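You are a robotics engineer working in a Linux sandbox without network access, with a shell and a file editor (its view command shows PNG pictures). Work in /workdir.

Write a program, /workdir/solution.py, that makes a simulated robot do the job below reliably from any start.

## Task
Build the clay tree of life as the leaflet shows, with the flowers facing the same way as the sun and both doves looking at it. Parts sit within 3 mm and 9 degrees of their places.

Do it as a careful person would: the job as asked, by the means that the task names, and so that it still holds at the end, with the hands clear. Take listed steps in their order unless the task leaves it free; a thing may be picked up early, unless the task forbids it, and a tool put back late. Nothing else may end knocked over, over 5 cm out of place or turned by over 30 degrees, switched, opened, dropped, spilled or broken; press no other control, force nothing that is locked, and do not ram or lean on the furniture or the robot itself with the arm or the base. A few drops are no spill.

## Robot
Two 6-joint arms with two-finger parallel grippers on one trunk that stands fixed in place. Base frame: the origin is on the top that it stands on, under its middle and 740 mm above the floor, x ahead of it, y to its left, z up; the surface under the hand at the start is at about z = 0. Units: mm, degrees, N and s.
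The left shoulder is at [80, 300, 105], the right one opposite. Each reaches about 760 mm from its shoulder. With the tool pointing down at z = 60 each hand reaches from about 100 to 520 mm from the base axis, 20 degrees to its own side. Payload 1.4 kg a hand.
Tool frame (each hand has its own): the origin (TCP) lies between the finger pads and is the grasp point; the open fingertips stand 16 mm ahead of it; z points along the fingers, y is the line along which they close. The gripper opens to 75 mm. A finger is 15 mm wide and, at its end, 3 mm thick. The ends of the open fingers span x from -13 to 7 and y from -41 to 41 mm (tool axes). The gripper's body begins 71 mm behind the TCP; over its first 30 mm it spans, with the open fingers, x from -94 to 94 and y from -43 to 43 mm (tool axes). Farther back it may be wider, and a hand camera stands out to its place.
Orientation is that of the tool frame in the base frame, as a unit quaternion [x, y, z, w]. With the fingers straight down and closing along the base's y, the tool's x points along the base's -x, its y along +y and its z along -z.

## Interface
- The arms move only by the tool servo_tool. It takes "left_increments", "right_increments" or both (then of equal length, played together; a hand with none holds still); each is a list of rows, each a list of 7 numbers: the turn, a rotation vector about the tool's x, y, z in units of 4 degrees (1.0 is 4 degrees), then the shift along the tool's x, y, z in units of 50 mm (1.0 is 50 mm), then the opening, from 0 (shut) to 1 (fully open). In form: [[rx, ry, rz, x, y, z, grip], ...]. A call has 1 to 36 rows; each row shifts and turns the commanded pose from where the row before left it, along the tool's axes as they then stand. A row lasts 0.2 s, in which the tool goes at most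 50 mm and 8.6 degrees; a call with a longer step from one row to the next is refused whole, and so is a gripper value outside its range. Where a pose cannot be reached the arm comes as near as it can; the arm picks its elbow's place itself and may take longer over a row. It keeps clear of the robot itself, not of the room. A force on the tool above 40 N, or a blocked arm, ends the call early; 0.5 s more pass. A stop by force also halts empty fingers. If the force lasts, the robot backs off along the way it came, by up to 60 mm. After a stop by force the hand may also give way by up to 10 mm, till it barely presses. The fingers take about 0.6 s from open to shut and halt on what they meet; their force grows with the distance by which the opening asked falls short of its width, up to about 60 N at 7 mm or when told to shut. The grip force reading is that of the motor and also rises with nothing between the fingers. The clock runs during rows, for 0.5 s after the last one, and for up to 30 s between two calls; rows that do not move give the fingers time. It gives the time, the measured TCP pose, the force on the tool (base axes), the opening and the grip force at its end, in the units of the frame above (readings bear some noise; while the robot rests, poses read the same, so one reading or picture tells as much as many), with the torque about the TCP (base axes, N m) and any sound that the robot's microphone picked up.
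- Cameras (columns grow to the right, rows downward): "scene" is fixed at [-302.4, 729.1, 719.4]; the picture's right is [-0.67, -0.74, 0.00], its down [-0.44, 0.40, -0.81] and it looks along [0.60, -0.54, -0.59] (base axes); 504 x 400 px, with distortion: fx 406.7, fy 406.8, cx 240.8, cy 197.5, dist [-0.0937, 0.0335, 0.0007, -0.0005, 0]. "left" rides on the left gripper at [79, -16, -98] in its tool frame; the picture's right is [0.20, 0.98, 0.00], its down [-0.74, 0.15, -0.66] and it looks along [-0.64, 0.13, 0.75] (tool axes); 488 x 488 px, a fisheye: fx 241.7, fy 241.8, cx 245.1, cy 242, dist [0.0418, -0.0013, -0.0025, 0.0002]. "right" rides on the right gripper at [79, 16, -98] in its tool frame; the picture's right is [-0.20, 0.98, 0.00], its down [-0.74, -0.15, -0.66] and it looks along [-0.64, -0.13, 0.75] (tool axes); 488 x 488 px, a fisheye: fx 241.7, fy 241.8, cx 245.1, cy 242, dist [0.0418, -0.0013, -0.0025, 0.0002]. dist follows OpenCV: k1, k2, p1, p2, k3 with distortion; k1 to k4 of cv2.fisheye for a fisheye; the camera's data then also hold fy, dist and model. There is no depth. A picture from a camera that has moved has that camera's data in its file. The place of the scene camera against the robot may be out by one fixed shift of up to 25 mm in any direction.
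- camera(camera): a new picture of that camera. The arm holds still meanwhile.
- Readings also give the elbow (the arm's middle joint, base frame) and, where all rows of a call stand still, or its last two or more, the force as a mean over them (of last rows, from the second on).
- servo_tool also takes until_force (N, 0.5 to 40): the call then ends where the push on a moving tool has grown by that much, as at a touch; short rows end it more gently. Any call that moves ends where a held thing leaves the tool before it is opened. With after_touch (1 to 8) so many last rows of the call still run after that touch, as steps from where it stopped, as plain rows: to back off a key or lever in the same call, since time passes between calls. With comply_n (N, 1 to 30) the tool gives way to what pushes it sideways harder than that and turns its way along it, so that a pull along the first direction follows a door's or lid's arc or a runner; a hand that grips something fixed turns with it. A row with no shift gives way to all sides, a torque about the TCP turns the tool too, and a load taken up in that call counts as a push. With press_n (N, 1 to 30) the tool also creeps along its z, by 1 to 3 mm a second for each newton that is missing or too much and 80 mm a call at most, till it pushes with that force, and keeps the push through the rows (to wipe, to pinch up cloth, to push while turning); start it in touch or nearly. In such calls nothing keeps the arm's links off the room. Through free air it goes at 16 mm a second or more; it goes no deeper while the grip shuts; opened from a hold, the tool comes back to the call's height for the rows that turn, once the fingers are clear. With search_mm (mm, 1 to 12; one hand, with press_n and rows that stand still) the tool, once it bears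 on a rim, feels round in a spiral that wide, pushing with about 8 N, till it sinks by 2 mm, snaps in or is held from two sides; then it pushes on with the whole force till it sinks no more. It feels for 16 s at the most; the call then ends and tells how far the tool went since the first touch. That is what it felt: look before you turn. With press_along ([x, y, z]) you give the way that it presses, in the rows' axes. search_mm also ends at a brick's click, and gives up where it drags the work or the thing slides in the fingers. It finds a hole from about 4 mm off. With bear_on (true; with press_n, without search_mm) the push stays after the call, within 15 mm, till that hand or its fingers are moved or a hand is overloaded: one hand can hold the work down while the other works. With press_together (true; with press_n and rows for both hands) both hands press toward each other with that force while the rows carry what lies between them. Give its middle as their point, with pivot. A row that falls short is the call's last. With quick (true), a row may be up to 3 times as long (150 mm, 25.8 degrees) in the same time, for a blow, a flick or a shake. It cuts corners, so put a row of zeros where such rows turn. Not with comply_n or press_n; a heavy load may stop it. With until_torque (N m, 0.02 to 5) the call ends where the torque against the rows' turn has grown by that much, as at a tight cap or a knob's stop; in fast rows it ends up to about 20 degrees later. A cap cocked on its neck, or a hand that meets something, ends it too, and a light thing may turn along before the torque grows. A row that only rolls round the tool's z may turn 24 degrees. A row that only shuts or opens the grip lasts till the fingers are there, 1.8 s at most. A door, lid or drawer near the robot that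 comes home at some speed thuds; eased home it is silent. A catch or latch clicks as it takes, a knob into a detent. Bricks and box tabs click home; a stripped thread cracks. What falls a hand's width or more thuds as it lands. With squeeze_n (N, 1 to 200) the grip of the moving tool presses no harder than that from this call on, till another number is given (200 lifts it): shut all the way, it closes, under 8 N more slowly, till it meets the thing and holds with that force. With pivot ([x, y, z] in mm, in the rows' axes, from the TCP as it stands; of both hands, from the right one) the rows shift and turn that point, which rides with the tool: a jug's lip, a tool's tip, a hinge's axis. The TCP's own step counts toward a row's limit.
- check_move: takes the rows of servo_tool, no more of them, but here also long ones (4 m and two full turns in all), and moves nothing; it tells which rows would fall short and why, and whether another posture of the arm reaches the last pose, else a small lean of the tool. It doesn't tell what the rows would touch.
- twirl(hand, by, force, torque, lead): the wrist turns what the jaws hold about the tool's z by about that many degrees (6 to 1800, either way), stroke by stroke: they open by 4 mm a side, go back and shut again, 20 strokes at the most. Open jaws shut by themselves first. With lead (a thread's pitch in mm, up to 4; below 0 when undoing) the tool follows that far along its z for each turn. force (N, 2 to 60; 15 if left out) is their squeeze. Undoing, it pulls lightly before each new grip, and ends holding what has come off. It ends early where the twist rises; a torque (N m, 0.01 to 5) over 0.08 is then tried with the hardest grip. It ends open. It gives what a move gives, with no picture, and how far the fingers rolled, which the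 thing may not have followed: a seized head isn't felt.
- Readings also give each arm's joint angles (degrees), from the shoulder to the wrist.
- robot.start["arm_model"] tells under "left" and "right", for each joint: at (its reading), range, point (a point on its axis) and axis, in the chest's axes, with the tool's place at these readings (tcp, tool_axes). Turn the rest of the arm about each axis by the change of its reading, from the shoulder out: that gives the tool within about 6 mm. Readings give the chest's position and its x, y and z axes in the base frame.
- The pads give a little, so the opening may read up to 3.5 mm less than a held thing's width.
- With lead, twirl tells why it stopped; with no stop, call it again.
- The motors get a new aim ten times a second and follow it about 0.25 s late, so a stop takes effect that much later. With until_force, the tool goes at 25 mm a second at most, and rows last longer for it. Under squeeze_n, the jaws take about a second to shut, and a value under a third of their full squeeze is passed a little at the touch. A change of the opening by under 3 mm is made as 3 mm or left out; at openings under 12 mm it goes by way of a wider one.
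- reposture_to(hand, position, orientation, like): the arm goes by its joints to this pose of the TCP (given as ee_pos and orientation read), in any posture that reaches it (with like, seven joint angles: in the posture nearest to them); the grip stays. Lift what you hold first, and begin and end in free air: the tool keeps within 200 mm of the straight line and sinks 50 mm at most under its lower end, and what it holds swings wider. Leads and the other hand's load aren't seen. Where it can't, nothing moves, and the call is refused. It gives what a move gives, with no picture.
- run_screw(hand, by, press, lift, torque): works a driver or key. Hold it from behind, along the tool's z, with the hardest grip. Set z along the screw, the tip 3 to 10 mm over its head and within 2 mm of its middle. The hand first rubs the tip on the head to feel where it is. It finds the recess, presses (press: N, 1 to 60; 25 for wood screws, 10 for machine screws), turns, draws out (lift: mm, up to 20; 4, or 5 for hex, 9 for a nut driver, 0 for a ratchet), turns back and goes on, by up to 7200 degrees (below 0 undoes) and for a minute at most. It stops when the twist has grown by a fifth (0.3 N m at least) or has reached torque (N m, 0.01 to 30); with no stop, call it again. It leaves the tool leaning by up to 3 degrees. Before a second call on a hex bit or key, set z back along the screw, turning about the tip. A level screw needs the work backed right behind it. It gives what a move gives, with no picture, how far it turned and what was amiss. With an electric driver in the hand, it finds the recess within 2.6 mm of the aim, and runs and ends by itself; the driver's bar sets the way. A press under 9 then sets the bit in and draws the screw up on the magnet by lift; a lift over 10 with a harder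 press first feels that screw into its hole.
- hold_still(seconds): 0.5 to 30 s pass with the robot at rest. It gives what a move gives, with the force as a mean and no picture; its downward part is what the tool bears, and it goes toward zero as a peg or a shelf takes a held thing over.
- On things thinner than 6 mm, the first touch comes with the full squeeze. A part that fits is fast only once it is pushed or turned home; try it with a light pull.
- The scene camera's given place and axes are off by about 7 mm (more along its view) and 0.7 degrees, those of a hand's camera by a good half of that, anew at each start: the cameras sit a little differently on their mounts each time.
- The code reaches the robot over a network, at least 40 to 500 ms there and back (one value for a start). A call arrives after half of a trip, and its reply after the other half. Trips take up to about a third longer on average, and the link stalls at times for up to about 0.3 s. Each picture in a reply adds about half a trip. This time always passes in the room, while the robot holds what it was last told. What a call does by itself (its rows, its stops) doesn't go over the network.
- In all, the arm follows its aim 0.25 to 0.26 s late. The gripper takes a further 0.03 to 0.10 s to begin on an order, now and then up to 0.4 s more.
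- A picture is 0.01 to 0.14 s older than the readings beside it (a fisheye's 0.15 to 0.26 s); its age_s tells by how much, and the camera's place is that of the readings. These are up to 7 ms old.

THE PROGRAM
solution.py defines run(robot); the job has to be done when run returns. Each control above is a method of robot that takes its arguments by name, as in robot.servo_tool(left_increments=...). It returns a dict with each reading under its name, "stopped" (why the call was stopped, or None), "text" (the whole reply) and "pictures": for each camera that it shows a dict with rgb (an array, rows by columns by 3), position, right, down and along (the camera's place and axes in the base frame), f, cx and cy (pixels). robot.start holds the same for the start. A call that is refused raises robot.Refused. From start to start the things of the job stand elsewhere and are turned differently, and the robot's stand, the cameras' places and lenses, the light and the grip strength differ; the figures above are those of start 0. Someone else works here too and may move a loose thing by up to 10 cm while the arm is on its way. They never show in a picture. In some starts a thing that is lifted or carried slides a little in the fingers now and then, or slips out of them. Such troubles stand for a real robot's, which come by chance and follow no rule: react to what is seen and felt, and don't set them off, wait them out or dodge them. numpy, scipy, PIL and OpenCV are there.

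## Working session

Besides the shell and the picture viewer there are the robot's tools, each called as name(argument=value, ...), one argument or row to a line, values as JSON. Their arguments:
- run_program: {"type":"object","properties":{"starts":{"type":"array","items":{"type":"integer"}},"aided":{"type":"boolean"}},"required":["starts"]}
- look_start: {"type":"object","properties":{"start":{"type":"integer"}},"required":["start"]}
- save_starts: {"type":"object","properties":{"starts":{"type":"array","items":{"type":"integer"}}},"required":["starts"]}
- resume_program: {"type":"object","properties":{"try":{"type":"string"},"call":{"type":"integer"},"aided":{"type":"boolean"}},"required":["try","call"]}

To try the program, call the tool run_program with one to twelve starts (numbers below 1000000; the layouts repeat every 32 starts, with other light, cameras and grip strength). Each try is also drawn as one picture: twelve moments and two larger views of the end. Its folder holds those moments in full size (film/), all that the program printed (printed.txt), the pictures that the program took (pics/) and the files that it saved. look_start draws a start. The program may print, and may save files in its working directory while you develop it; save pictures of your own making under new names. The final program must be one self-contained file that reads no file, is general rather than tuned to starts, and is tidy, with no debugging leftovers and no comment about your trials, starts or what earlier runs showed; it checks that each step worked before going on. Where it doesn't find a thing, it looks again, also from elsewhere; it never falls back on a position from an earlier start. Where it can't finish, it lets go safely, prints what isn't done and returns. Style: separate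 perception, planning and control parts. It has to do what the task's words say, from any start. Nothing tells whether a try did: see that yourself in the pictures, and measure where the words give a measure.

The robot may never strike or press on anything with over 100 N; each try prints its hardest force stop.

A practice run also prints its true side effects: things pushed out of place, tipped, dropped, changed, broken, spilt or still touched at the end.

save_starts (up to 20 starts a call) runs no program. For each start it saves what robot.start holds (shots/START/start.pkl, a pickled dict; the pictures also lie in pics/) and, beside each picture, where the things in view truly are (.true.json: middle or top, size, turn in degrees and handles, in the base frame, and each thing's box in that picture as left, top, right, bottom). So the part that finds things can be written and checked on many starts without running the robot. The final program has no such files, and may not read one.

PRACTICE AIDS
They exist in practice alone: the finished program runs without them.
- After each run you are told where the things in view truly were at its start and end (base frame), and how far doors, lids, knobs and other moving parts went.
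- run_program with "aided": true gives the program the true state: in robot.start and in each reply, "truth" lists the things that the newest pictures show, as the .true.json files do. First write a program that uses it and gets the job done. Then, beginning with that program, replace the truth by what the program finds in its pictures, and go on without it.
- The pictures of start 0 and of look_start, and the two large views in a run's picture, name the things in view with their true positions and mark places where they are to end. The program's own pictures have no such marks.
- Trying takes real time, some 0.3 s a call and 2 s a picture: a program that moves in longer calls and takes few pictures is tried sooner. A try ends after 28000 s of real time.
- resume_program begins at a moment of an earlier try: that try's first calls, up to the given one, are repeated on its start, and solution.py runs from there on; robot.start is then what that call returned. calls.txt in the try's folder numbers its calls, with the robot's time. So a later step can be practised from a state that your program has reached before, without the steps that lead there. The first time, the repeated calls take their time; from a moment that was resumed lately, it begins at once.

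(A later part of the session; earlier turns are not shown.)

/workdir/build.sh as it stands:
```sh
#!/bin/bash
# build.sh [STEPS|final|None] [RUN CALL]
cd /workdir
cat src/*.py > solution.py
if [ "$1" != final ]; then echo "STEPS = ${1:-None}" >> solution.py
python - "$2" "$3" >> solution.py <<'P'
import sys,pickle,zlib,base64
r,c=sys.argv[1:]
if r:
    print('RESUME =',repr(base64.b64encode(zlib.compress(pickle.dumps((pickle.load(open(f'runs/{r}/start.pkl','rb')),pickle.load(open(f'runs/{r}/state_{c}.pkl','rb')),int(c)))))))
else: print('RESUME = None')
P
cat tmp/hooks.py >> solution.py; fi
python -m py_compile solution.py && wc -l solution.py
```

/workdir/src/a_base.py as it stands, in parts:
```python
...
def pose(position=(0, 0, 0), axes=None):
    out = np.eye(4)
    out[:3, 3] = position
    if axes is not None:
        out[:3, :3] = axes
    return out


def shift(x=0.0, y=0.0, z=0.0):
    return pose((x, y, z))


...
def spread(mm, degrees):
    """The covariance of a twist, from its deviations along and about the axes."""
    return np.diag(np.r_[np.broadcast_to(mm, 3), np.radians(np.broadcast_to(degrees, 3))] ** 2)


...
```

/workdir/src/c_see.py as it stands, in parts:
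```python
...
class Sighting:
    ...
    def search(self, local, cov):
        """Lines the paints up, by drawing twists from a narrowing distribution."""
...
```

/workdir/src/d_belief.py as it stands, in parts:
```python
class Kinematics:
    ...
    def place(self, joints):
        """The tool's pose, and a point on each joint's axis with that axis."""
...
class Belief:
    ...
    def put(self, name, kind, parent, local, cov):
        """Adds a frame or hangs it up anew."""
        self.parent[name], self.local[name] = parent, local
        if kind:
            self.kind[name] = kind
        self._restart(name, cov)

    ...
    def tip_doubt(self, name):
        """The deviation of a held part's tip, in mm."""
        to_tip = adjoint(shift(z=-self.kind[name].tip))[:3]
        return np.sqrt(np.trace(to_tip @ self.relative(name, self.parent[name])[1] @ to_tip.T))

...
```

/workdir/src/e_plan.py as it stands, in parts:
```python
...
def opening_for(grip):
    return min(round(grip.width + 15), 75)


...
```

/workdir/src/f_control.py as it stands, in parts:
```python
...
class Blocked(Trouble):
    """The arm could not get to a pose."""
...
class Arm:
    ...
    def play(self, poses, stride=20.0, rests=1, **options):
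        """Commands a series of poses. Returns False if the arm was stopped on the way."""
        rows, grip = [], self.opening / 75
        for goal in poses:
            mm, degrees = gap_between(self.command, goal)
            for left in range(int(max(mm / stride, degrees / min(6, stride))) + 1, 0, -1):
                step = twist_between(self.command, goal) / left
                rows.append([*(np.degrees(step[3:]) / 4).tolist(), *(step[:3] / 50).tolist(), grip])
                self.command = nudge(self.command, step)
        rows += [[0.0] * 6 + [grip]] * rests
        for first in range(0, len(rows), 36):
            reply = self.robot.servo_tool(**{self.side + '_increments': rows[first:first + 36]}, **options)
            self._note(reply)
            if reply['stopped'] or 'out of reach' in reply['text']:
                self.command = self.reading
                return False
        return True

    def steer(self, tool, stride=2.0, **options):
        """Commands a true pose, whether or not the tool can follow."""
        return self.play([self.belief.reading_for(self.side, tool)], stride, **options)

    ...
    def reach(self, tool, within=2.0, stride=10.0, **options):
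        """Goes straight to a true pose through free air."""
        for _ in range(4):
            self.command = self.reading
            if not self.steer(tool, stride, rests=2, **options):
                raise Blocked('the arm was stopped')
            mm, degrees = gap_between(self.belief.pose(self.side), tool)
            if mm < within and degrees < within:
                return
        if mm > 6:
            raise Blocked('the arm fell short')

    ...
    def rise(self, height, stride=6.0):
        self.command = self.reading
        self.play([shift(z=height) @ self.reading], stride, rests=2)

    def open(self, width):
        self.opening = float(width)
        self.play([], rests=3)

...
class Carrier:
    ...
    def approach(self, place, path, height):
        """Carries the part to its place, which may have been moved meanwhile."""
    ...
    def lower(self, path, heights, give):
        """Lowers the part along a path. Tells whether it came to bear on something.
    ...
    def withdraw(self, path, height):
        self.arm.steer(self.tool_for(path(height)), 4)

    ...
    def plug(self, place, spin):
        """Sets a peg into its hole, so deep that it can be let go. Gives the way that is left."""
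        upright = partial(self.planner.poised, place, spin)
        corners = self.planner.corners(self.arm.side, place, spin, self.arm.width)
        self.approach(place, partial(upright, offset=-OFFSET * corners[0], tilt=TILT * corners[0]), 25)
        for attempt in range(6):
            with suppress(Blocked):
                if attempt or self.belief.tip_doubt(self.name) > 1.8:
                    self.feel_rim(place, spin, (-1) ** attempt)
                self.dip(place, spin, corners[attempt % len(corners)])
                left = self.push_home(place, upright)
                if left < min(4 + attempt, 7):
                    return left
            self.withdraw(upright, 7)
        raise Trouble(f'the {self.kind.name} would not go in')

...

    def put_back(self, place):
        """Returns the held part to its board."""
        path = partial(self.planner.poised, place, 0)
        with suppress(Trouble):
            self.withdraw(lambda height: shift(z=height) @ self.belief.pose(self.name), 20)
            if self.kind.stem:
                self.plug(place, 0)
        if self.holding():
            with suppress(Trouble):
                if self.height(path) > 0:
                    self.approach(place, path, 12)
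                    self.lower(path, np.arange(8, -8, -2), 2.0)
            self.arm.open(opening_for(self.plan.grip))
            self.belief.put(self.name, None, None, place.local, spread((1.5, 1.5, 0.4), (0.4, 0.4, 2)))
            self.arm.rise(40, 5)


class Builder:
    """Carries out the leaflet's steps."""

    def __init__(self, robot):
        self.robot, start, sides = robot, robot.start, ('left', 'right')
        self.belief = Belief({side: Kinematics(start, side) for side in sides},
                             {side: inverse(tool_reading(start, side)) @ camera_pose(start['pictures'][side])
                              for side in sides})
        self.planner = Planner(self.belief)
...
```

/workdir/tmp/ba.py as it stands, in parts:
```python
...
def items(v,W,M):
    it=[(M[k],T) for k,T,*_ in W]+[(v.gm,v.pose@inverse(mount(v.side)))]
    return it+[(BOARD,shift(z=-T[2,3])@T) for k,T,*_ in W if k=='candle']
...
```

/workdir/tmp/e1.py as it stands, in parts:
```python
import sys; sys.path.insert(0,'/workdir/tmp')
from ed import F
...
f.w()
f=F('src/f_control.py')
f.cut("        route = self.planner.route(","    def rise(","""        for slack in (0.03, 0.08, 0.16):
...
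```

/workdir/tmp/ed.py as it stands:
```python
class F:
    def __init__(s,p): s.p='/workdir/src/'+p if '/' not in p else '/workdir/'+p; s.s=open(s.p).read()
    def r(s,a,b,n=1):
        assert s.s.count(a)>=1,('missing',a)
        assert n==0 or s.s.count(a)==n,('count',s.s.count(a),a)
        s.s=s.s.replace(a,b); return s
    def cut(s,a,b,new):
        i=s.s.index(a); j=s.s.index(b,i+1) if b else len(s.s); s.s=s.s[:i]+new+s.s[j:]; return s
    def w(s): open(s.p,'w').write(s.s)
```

```bash
cd /workdir; cat > tmp/e2.py <<'E'
import sys; sys.path.insert(0,'/workdir/tmp')
from ed import F
f=F('src/f_control.py')
f.r('''"""Commands a series of poses. Returns False if the arm was stopped on the way."""''','''"""Commands a series of poses. Returns False if one of them was out of reach."""''')
f.r("""            if reply['stopped'] or 'out of reach' in reply['text']:
                self.command = self.reading
                return False
""","""            if reply['stopped'] or 'out of reach' in reply['text']:
                self.command = self.reading
                if reply['stopped']:
                    raise Blocked('the arm was stopped')
                return False
""")
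f.r("""            if not self.steer(tool, stride, rests=2, **options):
                raise Blocked('the arm was stopped')
""","""            if not self.steer(tool, stride, rests=2, **options):
                raise Blocked('a pose is out of reach')
""")
f.cut('''        path = partial(self.planner.poised, place, 0)
        with suppress(Trouble):''','class Builder','''        path = partial(self.planner.poised, place, 0)
        with suppress(Blocked):
            self.withdraw(lambda height: shift(z=height) @ self.belief.pose(self.name), 20)
        try:
            (self.plug if self.kind.stem else self.set_down)(place, 0)
        except Lost:
            raise
        except Trouble:
            self.set_down(place, 0)
        self.arm.open(opening_for(self.plan.grip))
        self.belief.put(self.name, None, None, place.local, spread((1.5, 1.5, 0.4), (0.4, 0.4, 2)))
        self.arm.rise(40, 5)


''')
f.r('''    def put_back(self, place):
        """Returns the held part to its board."""
        path = partial(self.planner.poised, place, 0)
''','''    def set_down(self, place, spin):
        """Lowers the part until it stands."""
        path = partial(self.planner.poised, place, spin)
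        self.approach(place, path, 12)
        self.lower(path, np.arange(8, -place.depth - 6, -2), 2.0)

    def put_back(self, place):
        """Returns the held part to its board."""
''')
f.r("self.belief.tip_doubt(self.name) > 1.8","self.belief.tip_doubt(self.name) > 1.6")
f.w()
E
python tmp/e2.py; ./build.sh None
```

```text
2173 solution.py
```

run_program(
  starts=[16,17,18,19,20,21,22,23,24,25,26,27],
  aided=true,
)

```text
start 16: the program ran to its end; ended at 1633 s after 723 calls; force stops 0; side effects: none; picture: runs/022_start16/film.png
truly, at the start (base frame, mm): green bough middle [370.0, 385.0, 32.0], turned -90.0 degrees; teal bough middle [230.0, 315.0, 26.0], turned -90.0 degrees; sun crown middle [175.0, 457.0, 48.0], turned -90.0 degrees; orange bead middle [250.0, 500.0, 25.0], turned -90.0 degrees; orange bead middle [250.0, 428.0, 25.0], turned -90.0 degrees; candle middle [378.0, -182.0, 44.0], turned -91.0 degrees; candle middle [375.0, -326.0, 44.0], turned -91.0 degrees; pink flower middle [313.0, -324.0, 34.0], turned -91.0 degrees; pink flower middle [192.0, -177.0, 34.0], turned -91.0 degrees; red clay apple middle [316.0, -180.0, 31.0], turned -91.0 degrees; red clay apple middle [189.0, -321.0, 31.0], turned -91.0 degrees; yellow flower middle [252.0, -251.0, 34.0], turned -91.0 degrees; yellow flower middle [254.0, -179.0, 34.0], turned -91.0 degrees; blue flower middle [190.0, -249.0, 34.0], turned -91.0 degrees; blue flower middle [314.0, -252.0, 34.0], turned -91.0 degrees; white dove middle [376.0, -254.0, 32.0], turned -91.0 degrees
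truly, at the end (base frame, mm): green bough middle [220.0, 90.0, 57.0], turned -90.0 degrees; teal bough middle [220.0, 90.0, 109.0], turned -90.0 degrees; sun crown middle [220.0, 90.0, 189.0], turned -90.0 degrees; orange bead middle [220.0, 91.0, 134.0], turned -91.0 degrees; orange bead middle [220.0, 90.0, 76.0], turned 162.0 degrees; candle middle [219.0, -32.0, 106.0], turned -92.0 degrees; candle middle [220.0, 213.0, 106.0], turned -77.0 degrees; pink flower middle [219.0, 10.0, 79.0], turned -90.0 degrees; pink flower middle [220.0, 170.0, 79.0], turned -90.0 degrees; red clay apple middle [158.0, 90.0, 76.0], turned 0.0 degrees; yellow flower middle [189.0, 142.0, 137.0], turned -91.0 degrees; yellow flower middle [188.0, 39.0, 137.0], turned -90.0 degrees; blue flower middle [250.0, 38.0, 137.0], turned -91.0 degrees; blue flower middle [251.0, 142.0, 137.0], turned -90.0 degrees; white dove middle [220.0, 145.0, 193.0], turned -90.0 degrees; white dove middle [220.0, 36.0, 193.0], turned 90.0 degrees
calls 723 looks 174 real 1888 cpu 268

start 17: the program ran to its end; ended at 1483 s after 730 calls; force stops 0; side effects: none; picture: runs/022_start17/film.png
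truly, at the start (base frame, mm): green bough middle [370.0, 385.0, 32.0], turned -90.0 degrees; teal bough middle [230.0, 315.0, 26.0], turned -90.0 degrees; sun crown middle [175.0, 457.0, 48.0], turned -90.0 degrees; orange bead middle [250.0, 500.0, 25.0], turned -90.0 degrees; orange bead middle [250.0, 428.0, 25.0], turned -90.0 degrees; candle middle [377.0, -154.0, 44.0], turned -86.0 degrees; candle middle [388.0, -297.0, 44.0], turned -86.0 degrees; pink flower middle [326.0, -302.0, 34.0], turned -86.0 degrees; pink flower middle [192.0, -168.0, 34.0], turned -86.0 degrees; red clay apple middle [315.0, -158.0, 31.0], turned -86.0 degrees; red clay apple middle [203.0, -312.0, 31.0], turned -86.0 degrees; yellow flower middle [259.0, -235.0, 34.0], turned -86.0 degrees; yellow flower middle [253.0, -163.0, 34.0], turned -86.0 degrees; blue flower middle [197.0, -240.0, 34.0], turned -86.0 degrees; blue flower middle [321.0, -230.0, 34.0], turned -86.0 degrees; white dove middle [383.0, -226.0, 32.0], turned -86.0 degrees
truly, at the end (base frame, mm): green bough middle [220.0, 90.0, 57.0], turned -90.0 degrees; teal bough middle [220.0, 90.0, 109.0], turned -90.0 degrees; sun crown middle [220.0, 90.0, 189.0], turned -90.0 degrees; orange bead middle [220.0, 90.0, 134.0], turned -91.0 degrees; orange bead middle [221.0, 90.0, 76.0], turned 158.0 degrees; candle middle [220.0, -33.0, 106.0], turned -85.0 degrees; candle middle [220.0, 213.0, 106.0], turned -85.0 degrees; pink flower middle [220.0, 10.0, 79.0], turned -90.0 degrees; pink flower middle [220.0, 170.0, 79.0], turned -90.0 degrees; red clay apple middle [282.0, 90.0, 76.0], turned -90.0 degrees; red clay apple middle [159.0, 90.0, 76.0], turned 0.0 degrees; yellow flower middle [189.0, 142.0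, 137.0], turned -90.0 degrees; yellow flower middle [189.0, 38.0, 137.0], turned -90.0 degrees; blue flower middle [252.0, 142.0, 137.0], turned -90.0 degrees; blue flower middle [251.0, 38.0, 137.0], turned -90.0 degrees; white dove middle [220.0, 144.0, 193.0], turned -90.0 degrees
calls 730 looks 178 real 1888 cpu 285

start 18: the program ran to its end; ended at 1483 s after 761 calls; force stops 0; side effects: none; picture: runs/022_start18/film.png
truly, at the start (base frame, mm): green bough middle [370.0, 385.0, 32.0], turned -90.0 degrees; teal bough middle [230.0, 315.0, 26.0], turned -90.0 degrees; sun crown middle [175.0, 457.0, 48.0], turned -90.0 degrees; orange bead middle [250.0, 500.0, 25.0], turned -90.0 degrees; orange bead middle [250.0, 428.0, 25.0], turned -90.0 degrees; candle middle [403.0, -200.0, 44.0], turned -100.0 degrees; candle middle [378.0, -342.0, 44.0], turned -100.0 degrees; pink flower middle [317.0, -332.0, 34.0], turned -100.0 degrees; pink flower middle [219.0, -169.0, 34.0], turned -100.0 degrees; red clay apple middle [341.0, -190.0, 31.0], turned -100.0 degrees; red clay apple middle [195.0, -311.0, 31.0], turned -100.0 degrees; yellow flower middle [268.0, -250.0, 34.0], turned -100.0 degrees; yellow flower middle [280.0, -179.0, 34.0], turned -100.0 degrees; blue flower middle [207.0, -240.0, 34.0], turned -100.0 degrees; blue flower middle [329.0, -261.0, 34.0], turned -100.0 degrees; white dove middle [390.0, -271.0, 32.0], turned -100.0 degrees
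truly, at the end (base frame, mm): green bough middle [220.0, 90.0, 57.0], turned -90.0 degrees; teal bough middle [220.0, 90.0, 109.0], turned -91.0 degrees; sun crown middle [221.0, 90.0, 189.0], turned -90.0 degrees; orange bead middle [220.0, 90.0, 134.0], turned -94.0 degrees; orange bead middle [221.0, 90.0, 76.0], turned 160.0 degrees; candle middle [220.0, -33.0, 106.0], turned -100.0 degrees; candle middle [221.0, 213.0, 106.0], turned -84.0 degrees; pink flower middle [220.0, 10.0, 79.0], turned -90.0 degrees; pink flower middle [220.0, 170.0, 79.0], turned -90.0 degrees; red clay apple middle [282.0, 90.0, 76.0], turned -90.0 degrees; red clay apple middle [158.0, 90.0, 76.0], turned 0.0 degrees; yellow flower middle [190.0, 143.0, 137.0], turned -91.0 degrees; yellow flower middle [189.0, 39.0, 137.0], turned -90.0 degrees; blue flower middle [252.0, 142.0, 137.0], turned -90.0 degrees; blue flower middle [251.0, 38.0, 137.0], turned -90.0 degrees; white dove middle [220.0, 144.0, 193.0], turned -90.0 degrees
calls 761 looks 184 real 1863 cpu 279

start 19: the program ran to its end; ended at 1684 s after 860 calls; force stops 0; side effects: none; picture: runs/022_start19/film.png
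truly, at the start (base frame, mm): green bough middle [393.0, 444.0, 32.0], turned -86.0 degrees; teal bough middle [258.0, 365.0, 26.0], turned -86.0 degrees; sun crown middle [194.0, 503.0, 48.0], turned -86.0 degrees; orange bead middle [266.0, 551.0, 25.0], turned -86.0 degrees; orange bead middle [271.0, 479.0, 25.0], turned -86.0 degrees; candle middle [431.0, -144.0, 44.0], turned -89.0 degrees; candle middle [434.0, -288.0, 44.0], turned -89.0 degrees; pink flower middle [372.0, -290.0, 34.0], turned -89.0 degrees; pink flower middle [245.0, -148.0, 34.0], turned -89.0 degrees; red clay apple middle [369.0, -146.0, 31.0], turned -89.0 degrees; red clay apple middle [248.0, -292.0, 31.0], turned -89.0 degrees; yellow flower middle [308.0, -219.0, 34.0], turned -89.0 degrees; yellow flower middle [307.0, -147.0, 34.0], turned -89.0 degrees; blue flower middle [246.0, -220.0, 34.0], turned -89.0 degrees; blue flower middle [370.0, -218.0, 34.0], turned -89.0 degrees; white dove middle [432.0, -216.0, 32.0], turned -89.0 degrees
truly, at the end (base frame, mm): green bough middle [270.0, 140.0, 57.0], turned 90.0 degrees; teal bough middle [270.0, 140.0, 109.0], turned -90.0 degrees; sun crown middle [270.0, 140.0, 189.0], turned -94.0 degrees; orange bead middle [271.0, 140.0, 134.0], turned -88.0 degrees; orange bead middle [271.0, 140.0, 76.0], turned -178.0 degrees; candle middle [270.0, 263.0, 106.0], turned -88.0 degrees; candle middle [270.0, 17.0, 106.0], turned -91.0 degrees; pink flower middle [270.0, 60.0, 79.0], turned -90.0 degrees; pink flower middle [270.0, 220.0, 79.0], turned -90.0 degrees; red clay apple middle [208.0, 140.0, 76.0], turned -90.0 degrees; yellow flower middle [239.0, 192.0, 137.0], turned -90.0 degrees; yellow flower middle [239.0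, 88.0, 137.0], turned -90.0 degrees; blue flower middle [301.0, 192.0, 137.0], turned -90.0 degrees; blue flower middle [301.0, 88.0, 137.0], turned -90.0 degrees; white dove middle [274.0, 193.0, 193.0], turned -94.0 degrees; white dove middle [266.0, 86.0, 193.0], turned 88.0 degrees
calls 860 looks 198 real 1938 cpu 282

start 20: the program ran to its end; ended at 1611 s after 782 calls; force stops 0; side effects: none; picture: runs/022_start20/film.png
truly, at the start (base frame, mm): green bough middle [370.0, 385.0, 32.0], turned -90.0 degrees; teal bough middle [230.0, 315.0, 26.0], turned -90.0 degrees; sun crown middle [175.0, 457.0, 48.0], turned -90.0 degrees; orange bead middle [250.0, 500.0, 25.0], turned -90.0 degrees; orange bead middle [250.0, 428.0, 25.0], turned -90.0 degrees; candle middle [389.0, -185.0, 44.0], turned -85.0 degrees; candle middle [401.0, -328.0, 44.0], turned -85.0 degrees; pink flower middle [339.0, -333.0, 34.0], turned -85.0 degrees; pink flower middle [203.0, -200.0, 34.0], turned -85.0 degrees; red clay apple middle [327.0, -190.0, 31.0], turned -85.0 degrees; red clay apple middle [215.0, -344.0, 31.0], turned -85.0 degrees; yellow flower middle [271.0, -267.0, 34.0], turned -85.0 degrees; yellow flower middle [265.0, -195.0, 34.0], turned -85.0 degrees; blue flower middle [209.0, -272.0, 34.0], turned -85.0 degrees; blue flower middle [333.0, -262.0, 34.0], turned -85.0 degrees; white dove middle [395.0, -256.0, 32.0], turned -85.0 degrees
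truly, at the end (base frame, mm): green bough middle [220.0, 90.0, 57.0], turned -90.0 degrees; teal bough middle [220.0, 90.0, 109.0], turned -90.0 degrees; sun crown middle [220.0, 90.0, 189.0], turned -90.0 degrees; orange bead middle [221.0, 90.0, 134.0], turned -90.0 degrees; orange bead middle [220.0, 90.0, 76.0], turned 163.0 degrees; candle middle [221.0, 213.0, 106.0], turned -85.0 degrees; candle middle [220.0, -33.0, 106.0], turned -86.0 degrees; pink flower middle [220.0, 10.0, 79.0], turned -90.0 degrees; pink flower middle [221.0, 170.0, 79.0], turned -90.0 degrees; red clay apple middle [158.0, 91.0, 76.0], turned 0.0 degrees; red clay apple middle [282.0, 90.0, 76.0], turned -90.0 degrees; yellow flower middle [189.0, 38.0, 137.0], turned -90.0 degrees; yellow flower middle [189.0, 142.0, 137.0], turned -90.0 degrees; blue flower middle [251.0, 38.0, 136.0], turned -89.0 degrees; blue flower middle [251.0, 142.0, 137.0], turned -90.0 degrees; white dove middle [220.0, 144.0, 193.0], turned -90.0 degrees
calls 782 looks 181 real 1901 cpu 273

start 21: the program ran to its end; ended at 1588 s after 738 calls; force stops 0; side effects: none; picture: runs/022_start21/film.png
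truly, at the start (base frame, mm): green bough middle [370.0, 385.0, 32.0], turned -90.0 degrees; teal bough middle [230.0, 315.0, 26.0], turned -90.0 degrees; sun crown middle [175.0, 457.0, 48.0], turned -90.0 degrees; orange bead middle [250.0, 500.0, 25.0], turned -90.0 degrees; orange bead middle [250.0, 428.0, 25.0], turned -90.0 degrees; candle middle [389.0, -165.0, 44.0], turned -90.0 degrees; candle middle [389.0, -309.0, 44.0], turned -90.0 degrees; pink flower middle [327.0, -309.0, 34.0], turned -90.0 degrees; pink flower middle [203.0, -165.0, 34.0], turned -90.0 degrees; red clay apple middle [327.0, -165.0, 31.0], turned -90.0 degrees; red clay apple middle [203.0, -309.0, 31.0], turned -90.0 degrees; yellow flower middle [265.0, -237.0, 34.0], turned -90.0 degrees; yellow flower middle [265.0, -165.0, 34.0], turned -90.0 degrees; blue flower middle [203.0, -237.0, 34.0], turned -90.0 degrees; blue flower middle [327.0, -237.0, 34.0], turned -90.0 degrees; white dove middle [389.0, -237.0, 32.0], turned -90.0 degrees
truly, at the end (base frame, mm): green bough middle [220.0, 96.0, 57.0], turned -96.0 degrees; teal bough middle [220.0, 96.0, 109.0], turned -96.0 degrees; sun crown middle [220.0, 96.0, 189.0], turned -95.0 degrees; orange bead middle [220.0, 96.0, 134.0], turned -94.0 degrees; orange bead middle [220.0, 96.0, 76.0], turned 157.0 degrees; candle middle [207.0, -26.0, 106.0], turned -90.0 degrees; candle middle [233.0, 219.0, 106.0], turned -91.0 degrees; pink flower middle [212.0, 17.0, 79.0], turned -96.0 degrees; pink flower middle [228.0, 176.0, 79.0], turned -96.0 degrees; red clay apple middle [282.0, 90.0, 76.0], turned -96.0 degrees; red clay apple middle [158.0, 103.0, 76.0], turned -6.0 degrees; yellow flower middle [195.0, 151.0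, 137.0], turned -96.0 degrees; yellow flower middle [184.0, 48.0, 137.0], turned -96.0 degrees; blue flower middle [257.0, 145.0, 137.0], turned -96.0 degrees; blue flower middle [246.0, 42.0, 137.0], turned -96.0 degrees; white dove middle [225.0, 150.0, 193.0], turned -96.0 degrees
calls 738 looks 176 real 1867 cpu 272

start 22: the program ran to its end; ended at 2048 s after 1128 calls; force stops 0; side effects: none; picture: runs/022_start22/film.png
truly, at the start (base frame, mm): green bough middle [370.0, 385.0, 32.0], turned -90.0 degrees; teal bough middle [230.0, 315.0, 26.0], turned -90.0 degrees; sun crown middle [175.0, 457.0, 48.0], turned -90.0 degrees; orange bead middle [250.0, 500.0, 25.0], turned -90.0 degrees; orange bead middle [250.0, 428.0, 25.0], turned -90.0 degrees; candle middle [387.0, -175.0, 44.0], turned -92.0 degrees; candle middle [382.0, -319.0, 44.0], turned -92.0 degrees; pink flower middle [320.0, -317.0, 34.0], turned -92.0 degrees; pink flower middle [201.0, -169.0, 34.0], turned -92.0 degrees; red clay apple middle [325.0, -173.0, 31.0], turned -92.0 degrees; red clay apple middle [196.0, -313.0, 31.0], turned -92.0 degrees; yellow flower middle [261.0, -243.0, 34.0], turned -92.0 degrees; yellow flower middle [263.0, -171.0, 34.0], turned -92.0 degrees; blue flower middle [199.0, -241.0, 34.0], turned -92.0 degrees; blue flower middle [323.0, -245.0, 34.0], turned -92.0 degrees; white dove middle [385.0, -247.0, 32.0], turned -92.0 degrees
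truly, at the end (base frame, mm): green bough middle [220.0, 91.0, 57.0], turned -91.0 degrees; teal bough middle [220.0, 91.0, 109.0], turned -91.0 degrees; sun crown middle [220.0, 91.0, 189.0], turned -93.0 degrees; orange bead middle [219.0, 92.0, 134.0], turned -92.0 degrees; orange bead middle [221.0, 91.0, 76.0], turned 165.0 degrees; candle middle [218.0, -32.0, 106.0], turned -94.0 degrees; candle middle [221.0, 214.0, 106.0], turned -95.0 degrees; pink flower middle [219.0, 11.0, 79.0], turned -91.0 degrees; pink flower middle [220.0, 172.0, 79.0], turned -91.0 degrees; red clay apple middle [281.0, 91.0, 76.0], turned -91.0 degrees; red clay apple middle [158.0, 92.0, 76.0], turned 0.0 degrees; yellow flower middle [189.0, 144.0, 137.0], turned -91.0 degrees; yellow flower middle [188.0, 40.0, 137.0], turned -91.0 degrees; blue flower middle [251.0, 143.0, 137.0], turned -91.0 degrees; blue flower middle [250.0, 39.0, 137.0], turned -90.0 degrees; white dove middle [222.0, 145.0, 193.0], turned -93.0 degrees
TROUBLE in plug the candle would not go in
NOTE put_back
TROUBLE in pick the teal bough was not where it had been
calls 1128 looks 238 real 2259 cpu 348

start 23: the program ran to its end; ended at 1690 s after 748 calls; force stops 0; side effects: none; picture: runs/022_start23/film.png
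truly, at the start (base frame, mm): green bough middle [355.0, 390.0, 32.0], turned -87.0 degrees; teal bough middle [219.0, 313.0, 26.0], turned -87.0 degrees; sun crown middle [157.0, 452.0, 48.0], turned -87.0 degrees; orange bead middle [229.0, 499.0, 25.0], turned -87.0 degrees; orange bead middle [233.0, 427.0, 25.0], turned -87.0 degrees; candle middle [404.0, -193.0, 44.0], turned -92.0 degrees; candle middle [400.0, -337.0, 44.0], turned -92.0 degrees; pink flower middle [338.0, -335.0, 34.0], turned -92.0 degrees; pink flower middle [218.0, -188.0, 34.0], turned -92.0 degrees; red clay apple middle [342.0, -191.0, 31.0], turned -92.0 degrees; red clay apple middle [214.0, -332.0, 31.0], turned -92.0 degrees; yellow flower middle [278.0, -261.0, 34.0], turned -92.0 degrees; yellow flower middle [280.0, -189.0, 34.0], turned -92.0 degrees; blue flower middle [216.0, -260.0, 34.0], turned -92.0 degrees; blue flower middle [340.0, -263.0, 34.0], turned -92.0 degrees; white dove middle [402.0, -265.0, 32.0], turned -92.0 degrees
truly, at the end (base frame, mm): green bough middle [220.0, 90.0, 57.0], turned -90.0 degrees; teal bough middle [220.0, 90.0, 109.0], turned -90.0 degrees; sun crown middle [220.0, 91.0, 189.0], turned -90.0 degrees; orange bead middle [219.0, 90.0, 134.0], turned -89.0 degrees; orange bead middle [221.0, 90.0, 76.0], turned 167.0 degrees; candle middle [220.0, 213.0, 106.0], turned -92.0 degrees; candle middle [220.0, -32.0, 106.0], turned -93.0 degrees; pink flower middle [220.0, 10.0, 79.0], turned -90.0 degrees; pink flower middle [220.0, 170.0, 79.0], turned -90.0 degrees; red clay apple middle [158.0, 91.0, 76.0], turned 0.0 degrees; red clay apple middle [282.0, 91.0, 76.0], turned -90.0 degrees; yellow flower middle [189.0, 38.0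, 137.0], turned -90.0 degrees; yellow flower middle [189.0, 143.0, 137.0], turned -90.0 degrees; blue flower middle [251.0, 142.0, 137.0], turned -90.0 degrees; blue flower middle [251.0, 38.0, 137.0], turned -90.0 degrees; white dove middle [220.0, 144.0, 193.0], turned -90.0 degrees
TROUBLE in pick the teal bough was not where it had been
calls 748 looks 183 real 1857 cpu 280

start 24: the program ran to its end; ended at 1607 s after 741 calls; force stops 0; side effects: none; picture: runs/022_start24/film.png
truly, at the start (base frame, mm): green bough middle [370.0, 385.0, 32.0], turned -90.0 degrees; teal bough middle [230.0, 315.0, 26.0], turned -90.0 degrees; sun crown middle [175.0, 457.0, 48.0], turned -90.0 degrees; orange bead middle [250.0, 500.0, 25.0], turned -90.0 degrees; orange bead middle [250.0, 428.0, 25.0], turned -90.0 degrees; candle middle [397.0, -192.0, 44.0], turned -92.0 degrees; candle middle [391.0, -336.0, 44.0], turned -92.0 degrees; pink flower middle [329.0, -333.0, 34.0], turned -92.0 degrees; pink flower middle [211.0, -184.0, 34.0], turned -92.0 degrees; red clay apple middle [335.0, -189.0, 31.0], turned -92.0 degrees; red clay apple middle [205.0, -328.0, 31.0], turned -92.0 degrees; yellow flower middle [270.0, -259.0, 34.0], turned -92.0 degrees; yellow flower middle [273.0, -187.0, 34.0], turned -92.0 degrees; blue flower middle [208.0, -256.0, 34.0], turned -92.0 degrees; blue flower middle [332.0, -261.0, 34.0], turned -92.0 degrees; white dove middle [394.0, -264.0, 32.0], turned -92.0 degrees
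truly, at the end (base frame, mm): green bough middle [220.0, 90.0, 57.0], turned -90.0 degrees; teal bough middle [220.0, 90.0, 109.0], turned -90.0 degrees; sun crown middle [220.0, 90.0, 189.0], turned -93.0 degrees; orange bead middle [220.0, 91.0, 134.0], turned -100.0 degrees; orange bead middle [221.0, 90.0, 76.0], turned 158.0 degrees; candle middle [220.0, -33.0, 106.0], turned -94.0 degrees; candle middle [220.0, 213.0, 106.0], turned -79.0 degrees; pink flower middle [220.0, 10.0, 79.0], turned -90.0 degrees; pink flower middle [220.0, 170.0, 79.0], turned -90.0 degrees; red clay apple middle [158.0, 90.0, 76.0], turned 0.0 degrees; red clay apple middle [282.0, 90.0, 76.0], turned -90.0 degrees; yellow flower middle [189.0, 38.0, 137.0], turned -90.0 degrees; yellow flower middle [189.0, 142.0, 137.0], turned -90.0 degrees; blue flower middle [251.0, 142.0, 137.0], turned -90.0 degrees; blue flower middle [251.0, 38.0, 137.0], turned -90.0 degrees; white dove middle [223.0, 144.0, 193.0], turned -93.0 degrees
calls 741 looks 177 real 1858 cpu 263

start 25: the program ran to its end; ended at 1552 s after 755 calls; force stops 0; side effects: none; picture: runs/022_start25/film.png
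truly, at the start (base frame, mm): green bough middle [370.0, 385.0, 32.0], turned -90.0 degrees; teal bough middle [230.0, 315.0, 26.0], turned -90.0 degrees; sun crown middle [175.0, 457.0, 48.0], turned -90.0 degrees; orange bead middle [250.0, 500.0, 25.0], turned -90.0 degrees; orange bead middle [250.0, 428.0, 25.0], turned -90.0 degrees; candle middle [391.0, -158.0, 44.0], turned -89.0 degrees; candle middle [394.0, -302.0, 44.0], turned -89.0 degrees; pink flower middle [332.0, -303.0, 34.0], turned -89.0 degrees; pink flower middle [205.0, -162.0, 34.0], turned -89.0 degrees; red clay apple middle [329.0, -159.0, 31.0], turned -89.0 degrees; red clay apple middle [208.0, -306.0, 31.0], turned -89.0 degrees; yellow flower middle [268.0, -233.0, 34.0], turned -89.0 degrees; yellow flower middle [267.0, -161.0, 34.0], turned -89.0 degrees; blue flower middle [206.0, -234.0, 34.0], turned -89.0 degrees; blue flower middle [330.0, -231.0, 34.0], turned -89.0 degrees; white dove middle [392.0, -230.0, 32.0], turned -89.0 degrees
truly, at the end (base frame, mm): green bough middle [220.0, 90.0, 57.0], turned -90.0 degrees; teal bough middle [220.0, 90.0, 109.0], turned -90.0 degrees; sun crown middle [220.0, 90.0, 189.0], turned -90.0 degrees; orange bead middle [219.0, 89.0, 134.0], turned -91.0 degrees; orange bead middle [220.0, 90.0, 76.0], turned 159.0 degrees; candle middle [220.0, -33.0, 106.0], turned -90.0 degrees; candle middle [220.0, 213.0, 106.0], turned -91.0 degrees; pink flower middle [220.0, 10.0, 79.0], turned -90.0 degrees; pink flower middle [219.0, 170.0, 79.0], turned -90.0 degrees; red clay apple middle [158.0, 90.0, 76.0], turned 0.0 degrees; yellow flower middle [188.0, 142.0, 137.0], turned -90.0 degrees; yellow flower middle [189.0, 38.0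, 137.0], turned -90.0 degrees; blue flower middle [250.0, 142.0, 137.0], turned -90.0 degrees; blue flower middle [251.0, 38.0, 137.0], turned -89.0 degrees; white dove middle [220.0, 144.0, 193.0], turned -90.0 degrees; white dove middle [220.0, 37.0, 193.0], turned 90.0 degrees
TROUBLE in pick the bead was not where it had been
calls 755 looks 181 real 1874 cpu 280

start 26: the program ran to its end; ended at 1581 s after 825 calls; force stops 0; side effects: none; picture: runs/022_start26/film.png
truly, at the start (base frame, mm): green bough middle [370.0, 385.0, 32.0], turned -90.0 degrees; teal bough middle [230.0, 315.0, 26.0], turned -90.0 degrees; sun crown middle [175.0, 457.0, 48.0], turned -90.0 degrees; orange bead middle [250.0, 500.0, 25.0], turned -90.0 degrees; orange bead middle [250.0, 428.0, 25.0], turned -90.0 degrees; candle middle [398.0, -189.0, 44.0], turned -98.0 degrees; candle middle [377.0, -332.0, 44.0], turned -98.0 degrees; pink flower middle [316.0, -323.0, 34.0], turned -98.0 degrees; pink flower middle [213.0, -163.0, 34.0], turned -98.0 degrees; red clay apple middle [336.0, -180.0, 31.0], turned -98.0 degrees; red clay apple middle [193.0, -305.0, 31.0], turned -98.0 degrees; yellow flower middle [265.0, -243.0, 34.0], turned -98.0 degrees; yellow flower middle [275.0, -171.0, 34.0], turned -98.0 degrees; blue flower middle [203.0, -234.0, 34.0], turned -98.0 degrees; blue flower middle [326.0, -252.0, 34.0], turned -98.0 degrees; white dove middle [387.0, -260.0, 32.0], turned -98.0 degrees
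truly, at the end (base frame, mm): green bough middle [220.0, 90.0, 57.0], turned -90.0 degrees; teal bough middle [220.0, 90.0, 109.0], turned -91.0 degrees; sun crown middle [220.0, 91.0, 189.0], turned -90.0 degrees; orange bead middle [220.0, 91.0, 134.0], turned -92.0 degrees; orange bead middle [221.0, 90.0, 76.0], turned 165.0 degrees; candle middle [220.0, -32.0, 106.0], turned -98.0 degrees; candle middle [220.0, 213.0, 106.0], turned -82.0 degrees; pink flower middle [220.0, 10.0, 79.0], turned -90.0 degrees; pink flower middle [220.0, 171.0, 79.0], turned -90.0 degrees; red clay apple middle [282.0, 90.0, 76.0], turned -90.0 degrees; red clay apple middle [158.0, 91.0, 76.0], turned 0.0 degrees; yellow flower middle [190.0, 142.0, 137.0], turned -91.0 degrees; yellow flower middle [189.0, 38.0, 137.0], turned -91.0 degrees; blue flower middle [252.0, 142.0, 137.0], turned -90.0 degrees; blue flower middle [250.0, 38.0, 137.0], turned -91.0 degrees; white dove middle [220.0, 145.0, 193.0], turned -90.0 degrees
calls 825 looks 186 real 1873 cpu 276

start 27: the program ran to its end; ended at 1609 s after 722 calls; force stops 0; side effects: none; picture: runs/022_start27/film.png
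truly, at the start (base frame, mm): green bough middle [364.0, 382.0, 32.0], turned -91.0 degrees; teal bough middle [222.0, 315.0, 26.0], turned -91.0 degrees; sun crown middle [171.0, 458.0, 48.0], turned -91.0 degrees; orange bead middle [247.0, 500.0, 25.0], turned -91.0 degrees; orange bead middle [245.0, 428.0, 25.0], turned -91.0 degrees; candle middle [390.0, -177.0, 44.0], turned -95.0 degrees; candle middle [377.0, -320.0, 44.0], turned -95.0 degrees; pink flower middle [315.0, -314.0, 34.0], turned -95.0 degrees; pink flower middle [205.0, -159.0, 34.0], turned -95.0 degrees; red clay apple middle [328.0, -171.0, 31.0], turned -95.0 degrees; red clay apple middle [191.0, -303.0, 31.0], turned -95.0 degrees; yellow flower middle [260.0, -237.0, 34.0], turned -95.0 degrees; yellow flower middle [266.0, -165.0, 34.0], turned -95.0 degrees; blue flower middle [198.0, -231.0, 34.0], turned -95.0 degrees; blue flower middle [321.0, -242.0, 34.0], turned -95.0 degrees; white dove middle [383.0, -248.0, 32.0], turned -95.0 degrees
truly, at the end (base frame, mm): green bough middle [220.0, 90.0, 57.0], turned -90.0 degrees; teal bough middle [220.0, 90.0, 109.0], turned -90.0 degrees; sun crown middle [220.0, 90.0, 189.0], turned -90.0 degrees; orange bead middle [221.0, 91.0, 134.0], turned -99.0 degrees; orange bead middle [220.0, 90.0, 76.0], turned 163.0 degrees; candle middle [220.0, -32.0, 106.0], turned -96.0 degrees; candle middle [220.0, 213.0, 106.0], turned -80.0 degrees; pink flower middle [220.0, 10.0, 79.0], turned -90.0 degrees; pink flower middle [220.0, 171.0, 79.0], turned -90.0 degrees; red clay apple middle [282.0, 91.0, 76.0], turned -90.0 degrees; red clay apple middle [158.0, 90.0, 76.0], turned 0.0 degrees; yellow flower middle [189.0, 143.0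, 137.0], turned -90.0 degrees; yellow flower middle [189.0, 39.0, 137.0], turned -90.0 degrees; blue flower middle [251.0, 143.0, 137.0], turned -90.0 degrees; blue flower middle [251.0, 38.0, 137.0], turned -90.0 degrees; white dove middle [220.0, 144.0, 193.0], turned -90.0 degrees
calls 722 looks 179 real 1876 cpu 270
```

```bash
cd /workdir; cat > tmp/s2.py <<'E'
import sys,re,glob
import numpy as np
# notable fills only
for pat in sys.argv[1:]:
  for d in sorted(glob.glob(f'/workdir/runs/{pat}*'),key=lambda s:int(s.split('start')[1])):
    print('==',d.split('/')[-1]); cur=None
    def flush(c,n):
        if c and (c['a']>1 or c['odd'] or n-c['n']>62 or c['F']>15): print(f"{c['n']:>4} {c['t']} | {n-c['n']} calls, tries {c['a']} Fmax {c['F']:.0f} | {' | '.join(c['x'])}"[:420])
    for l in open(d+'/log.txt'):
        m=re.match(r'(\d+) (.*)',l)
        if not m: print(l.rstrip()[:200]); continue
        n,t=int(m[1]),m[2]
        if t.startswith('FILL'): flush(cur,n); cur=dict(n=n,t=t[5:].split('[')[0].strip(),a=0,F=0,x=[],odd=0)
        elif cur is None:
            if 'TROUBLE' in t or 'REPLY' in t: print(l.rstrip()[:200])
        elif t.startswith('PLAN'): p=t.split('] ')[1].replace('yaw ','y').replace('pitch ','p').replace('spin ','s').replace('score ',''); cur['x'].append(('L ' if ' left ' in t else 'R ')+p)
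        elif t=='dip' or (t=='line_up' and cur['t'].split()[-1] in('bough','bead','crown')): cur['a']+=1
        elif t.startswith('LEFT'): cur['x'].append(t.replace('origin ','@')); cur['odd']|=not -2.5<float(t.split()[1])<3
        elif t.startswith('PLACED'):
            if 'BAD' in t: cur['odd']=1; cur['x'].append(re.sub(r' +',' ',t[t.index('['):]).replace('[ ','[').replace(' ]',']'))
        elif t.startswith('NOTE touch'): cur['x'].append('touch')
        elif t.startswith('NOTE jolt'):
            v=[abs(float(x)) for x in t.split()[-1].split(',')]
            if max(v[:3])>2.5: cur['x'].append(t[10:70])
        elif t.startswith(('TROUBLE','REPLY','found','forget','NOTE','find_again','survey')): cur['x'].append(t[:90]); cur['odd']=1
        elif t.startswith('inspected'):
            bad={k:v for k,v in eval(t[10:]).items() if v<0}
            if bad: print('inspected',bad)
        else:
            m=re.search(r' F (\S+),(\S+),(\S+) ',t)
            if m: cur['F']=max(cur['F'],sum(float(v)**2 for v in m.groups())**.5)
    flush(cur,n)
E
python tmp/s2.py 022
```

```text
== 022_start16
== 022_start17
== 022_start18
== 022_start19
  23 green bough | 67 calls, tries 2 Fmax 9 | L y90 p30 s-180 -2.00 | LEFT -0.1 @-0.0,-0.0,-0.1
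 502 blue flower | 165 calls, tries 4 Fmax 10 | R y90 p45 s0 -1.02 | LEFT inf @3.9,-0.9,13.9 | touch | LEFT 14.2 @-2.5,0.7,14.0 | touch | LEFT 13.8 @2.3,-0.6,13.9 | touch | LEFT 1.5 @0.4,1.8,0.8
inspected {'do1': -1, 'do2': -1}
== 022_start20
 329 bead | 55 calls, tries 1 Fmax 13 | L y-75 p-25 s-105 -1.07 | LEFT -3.3 @0.9,-0.3,-0.5
 635 crown | 65 calls, tries 3 Fmax 10 | L y-0 p45 s0 -0.57 | LEFT 0.8 @0.8,-0.1,0.5
== 022_start21
 321 bead | 54 calls, tries 1 Fmax 10 | L y-75 p-25 s-105 -1.06 | LEFT -3.3 @0.7,0.1,-0.3
== 022_start22
  19 green bough | 64 calls, tries 1 Fmax 12 | L y-90 p25 s0 -0.71 | LEFT 0.2 @-0.0,0.1,0.2
 244 candle | 405 calls, tries 10 Fmax 13 | R y60 p40 s15 -0.49 | [1 5] 0.54 candle 1 -3.2,-3.7,3.2,-3.9,3.6,0.3 | touch | LEFT 5.2 @0.5,1.9,4.3 | touch | LEFT 16.6 @3.4,0.1,15.9 | touch | LEFT 14.6 @-0.4,-0.8,15.1 | touch | LEFT 14.3 @-2.6,-0.1,14.9 | touch | LEFT 16.1 @4.4,0.4,14.9 | touch | LEFT 15.5 @0.8,0.6,15.0 | TROUBLE in plug the candle would not go in | NOTE put_back | touch | LEFT 18.1 @2.2,1.2,16.7 | touc
 749 teal bough | 56 calls, tries 1 Fmax 12 | L y-31 p25 s0 -0.13 | found teal bough 1 [307.5 365.5   9.1] 2 0.81 0.88 | TROUBLE in pick the teal bough was not where it had been | survey | L y-31 p25 s0 -0.17 | LEFT 0.0 @0.1,-0.4,-0.2
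== 022_start23
 331 bead | 58 calls, tries 1 Fmax 11 | L y-75 p-25 s-105 -1.05 | LEFT -2.9 @0.7,-0.1,-0.4
 389 teal bough | 57 calls, tries 1 Fmax 7 | L y-31 p25 s0 -0.13 | TROUBLE in pick the teal bough was not where it had been | survey | forget teal bough 1 | found teal bough 1 [312.6 306.9   9. ] 13 0.91 0.94 | L y-31 p25 s0 -0.18 | LEFT 0.3 @0.4,-0.3,-0.0
== 022_start24
== 022_start25
 314 bead | 68 calls, tries 1 Fmax 13 | L y-75 p-25 s-105 -1.11 | TROUBLE in pick the bead was not where it had been | survey | forget bead 1 | found bead 1 [316.6 388.5   9. ] 0 0.89 0.99 | L y-75 p-30 s-105 -1.07 | LEFT 2.4 @0.1,-0.5,-0.1
== 022_start26
 313 bead | 59 calls, tries 1 Fmax 10 | L y-75 p-25 s-105 -1.02 | LEFT -2.8 @0.6,0.0,-0.2
 499 blue flower | 75 calls, tries 2 Fmax 10 | R y90 p35 s0 -0.77 | LEFT 12.7 @0.0,1.5,11.8 | touch | LEFT 1.4 @0.3,1.8,0.4
 698 dove | 83 calls, tries 2 Fmax 10 | R y90 p40 s0 -1.63 | LEFT 10.5 @0.1,-0.2,10.5 | touch | LEFT -0.3 @-0.1,-0.3,-0.2
== 022_start27
```

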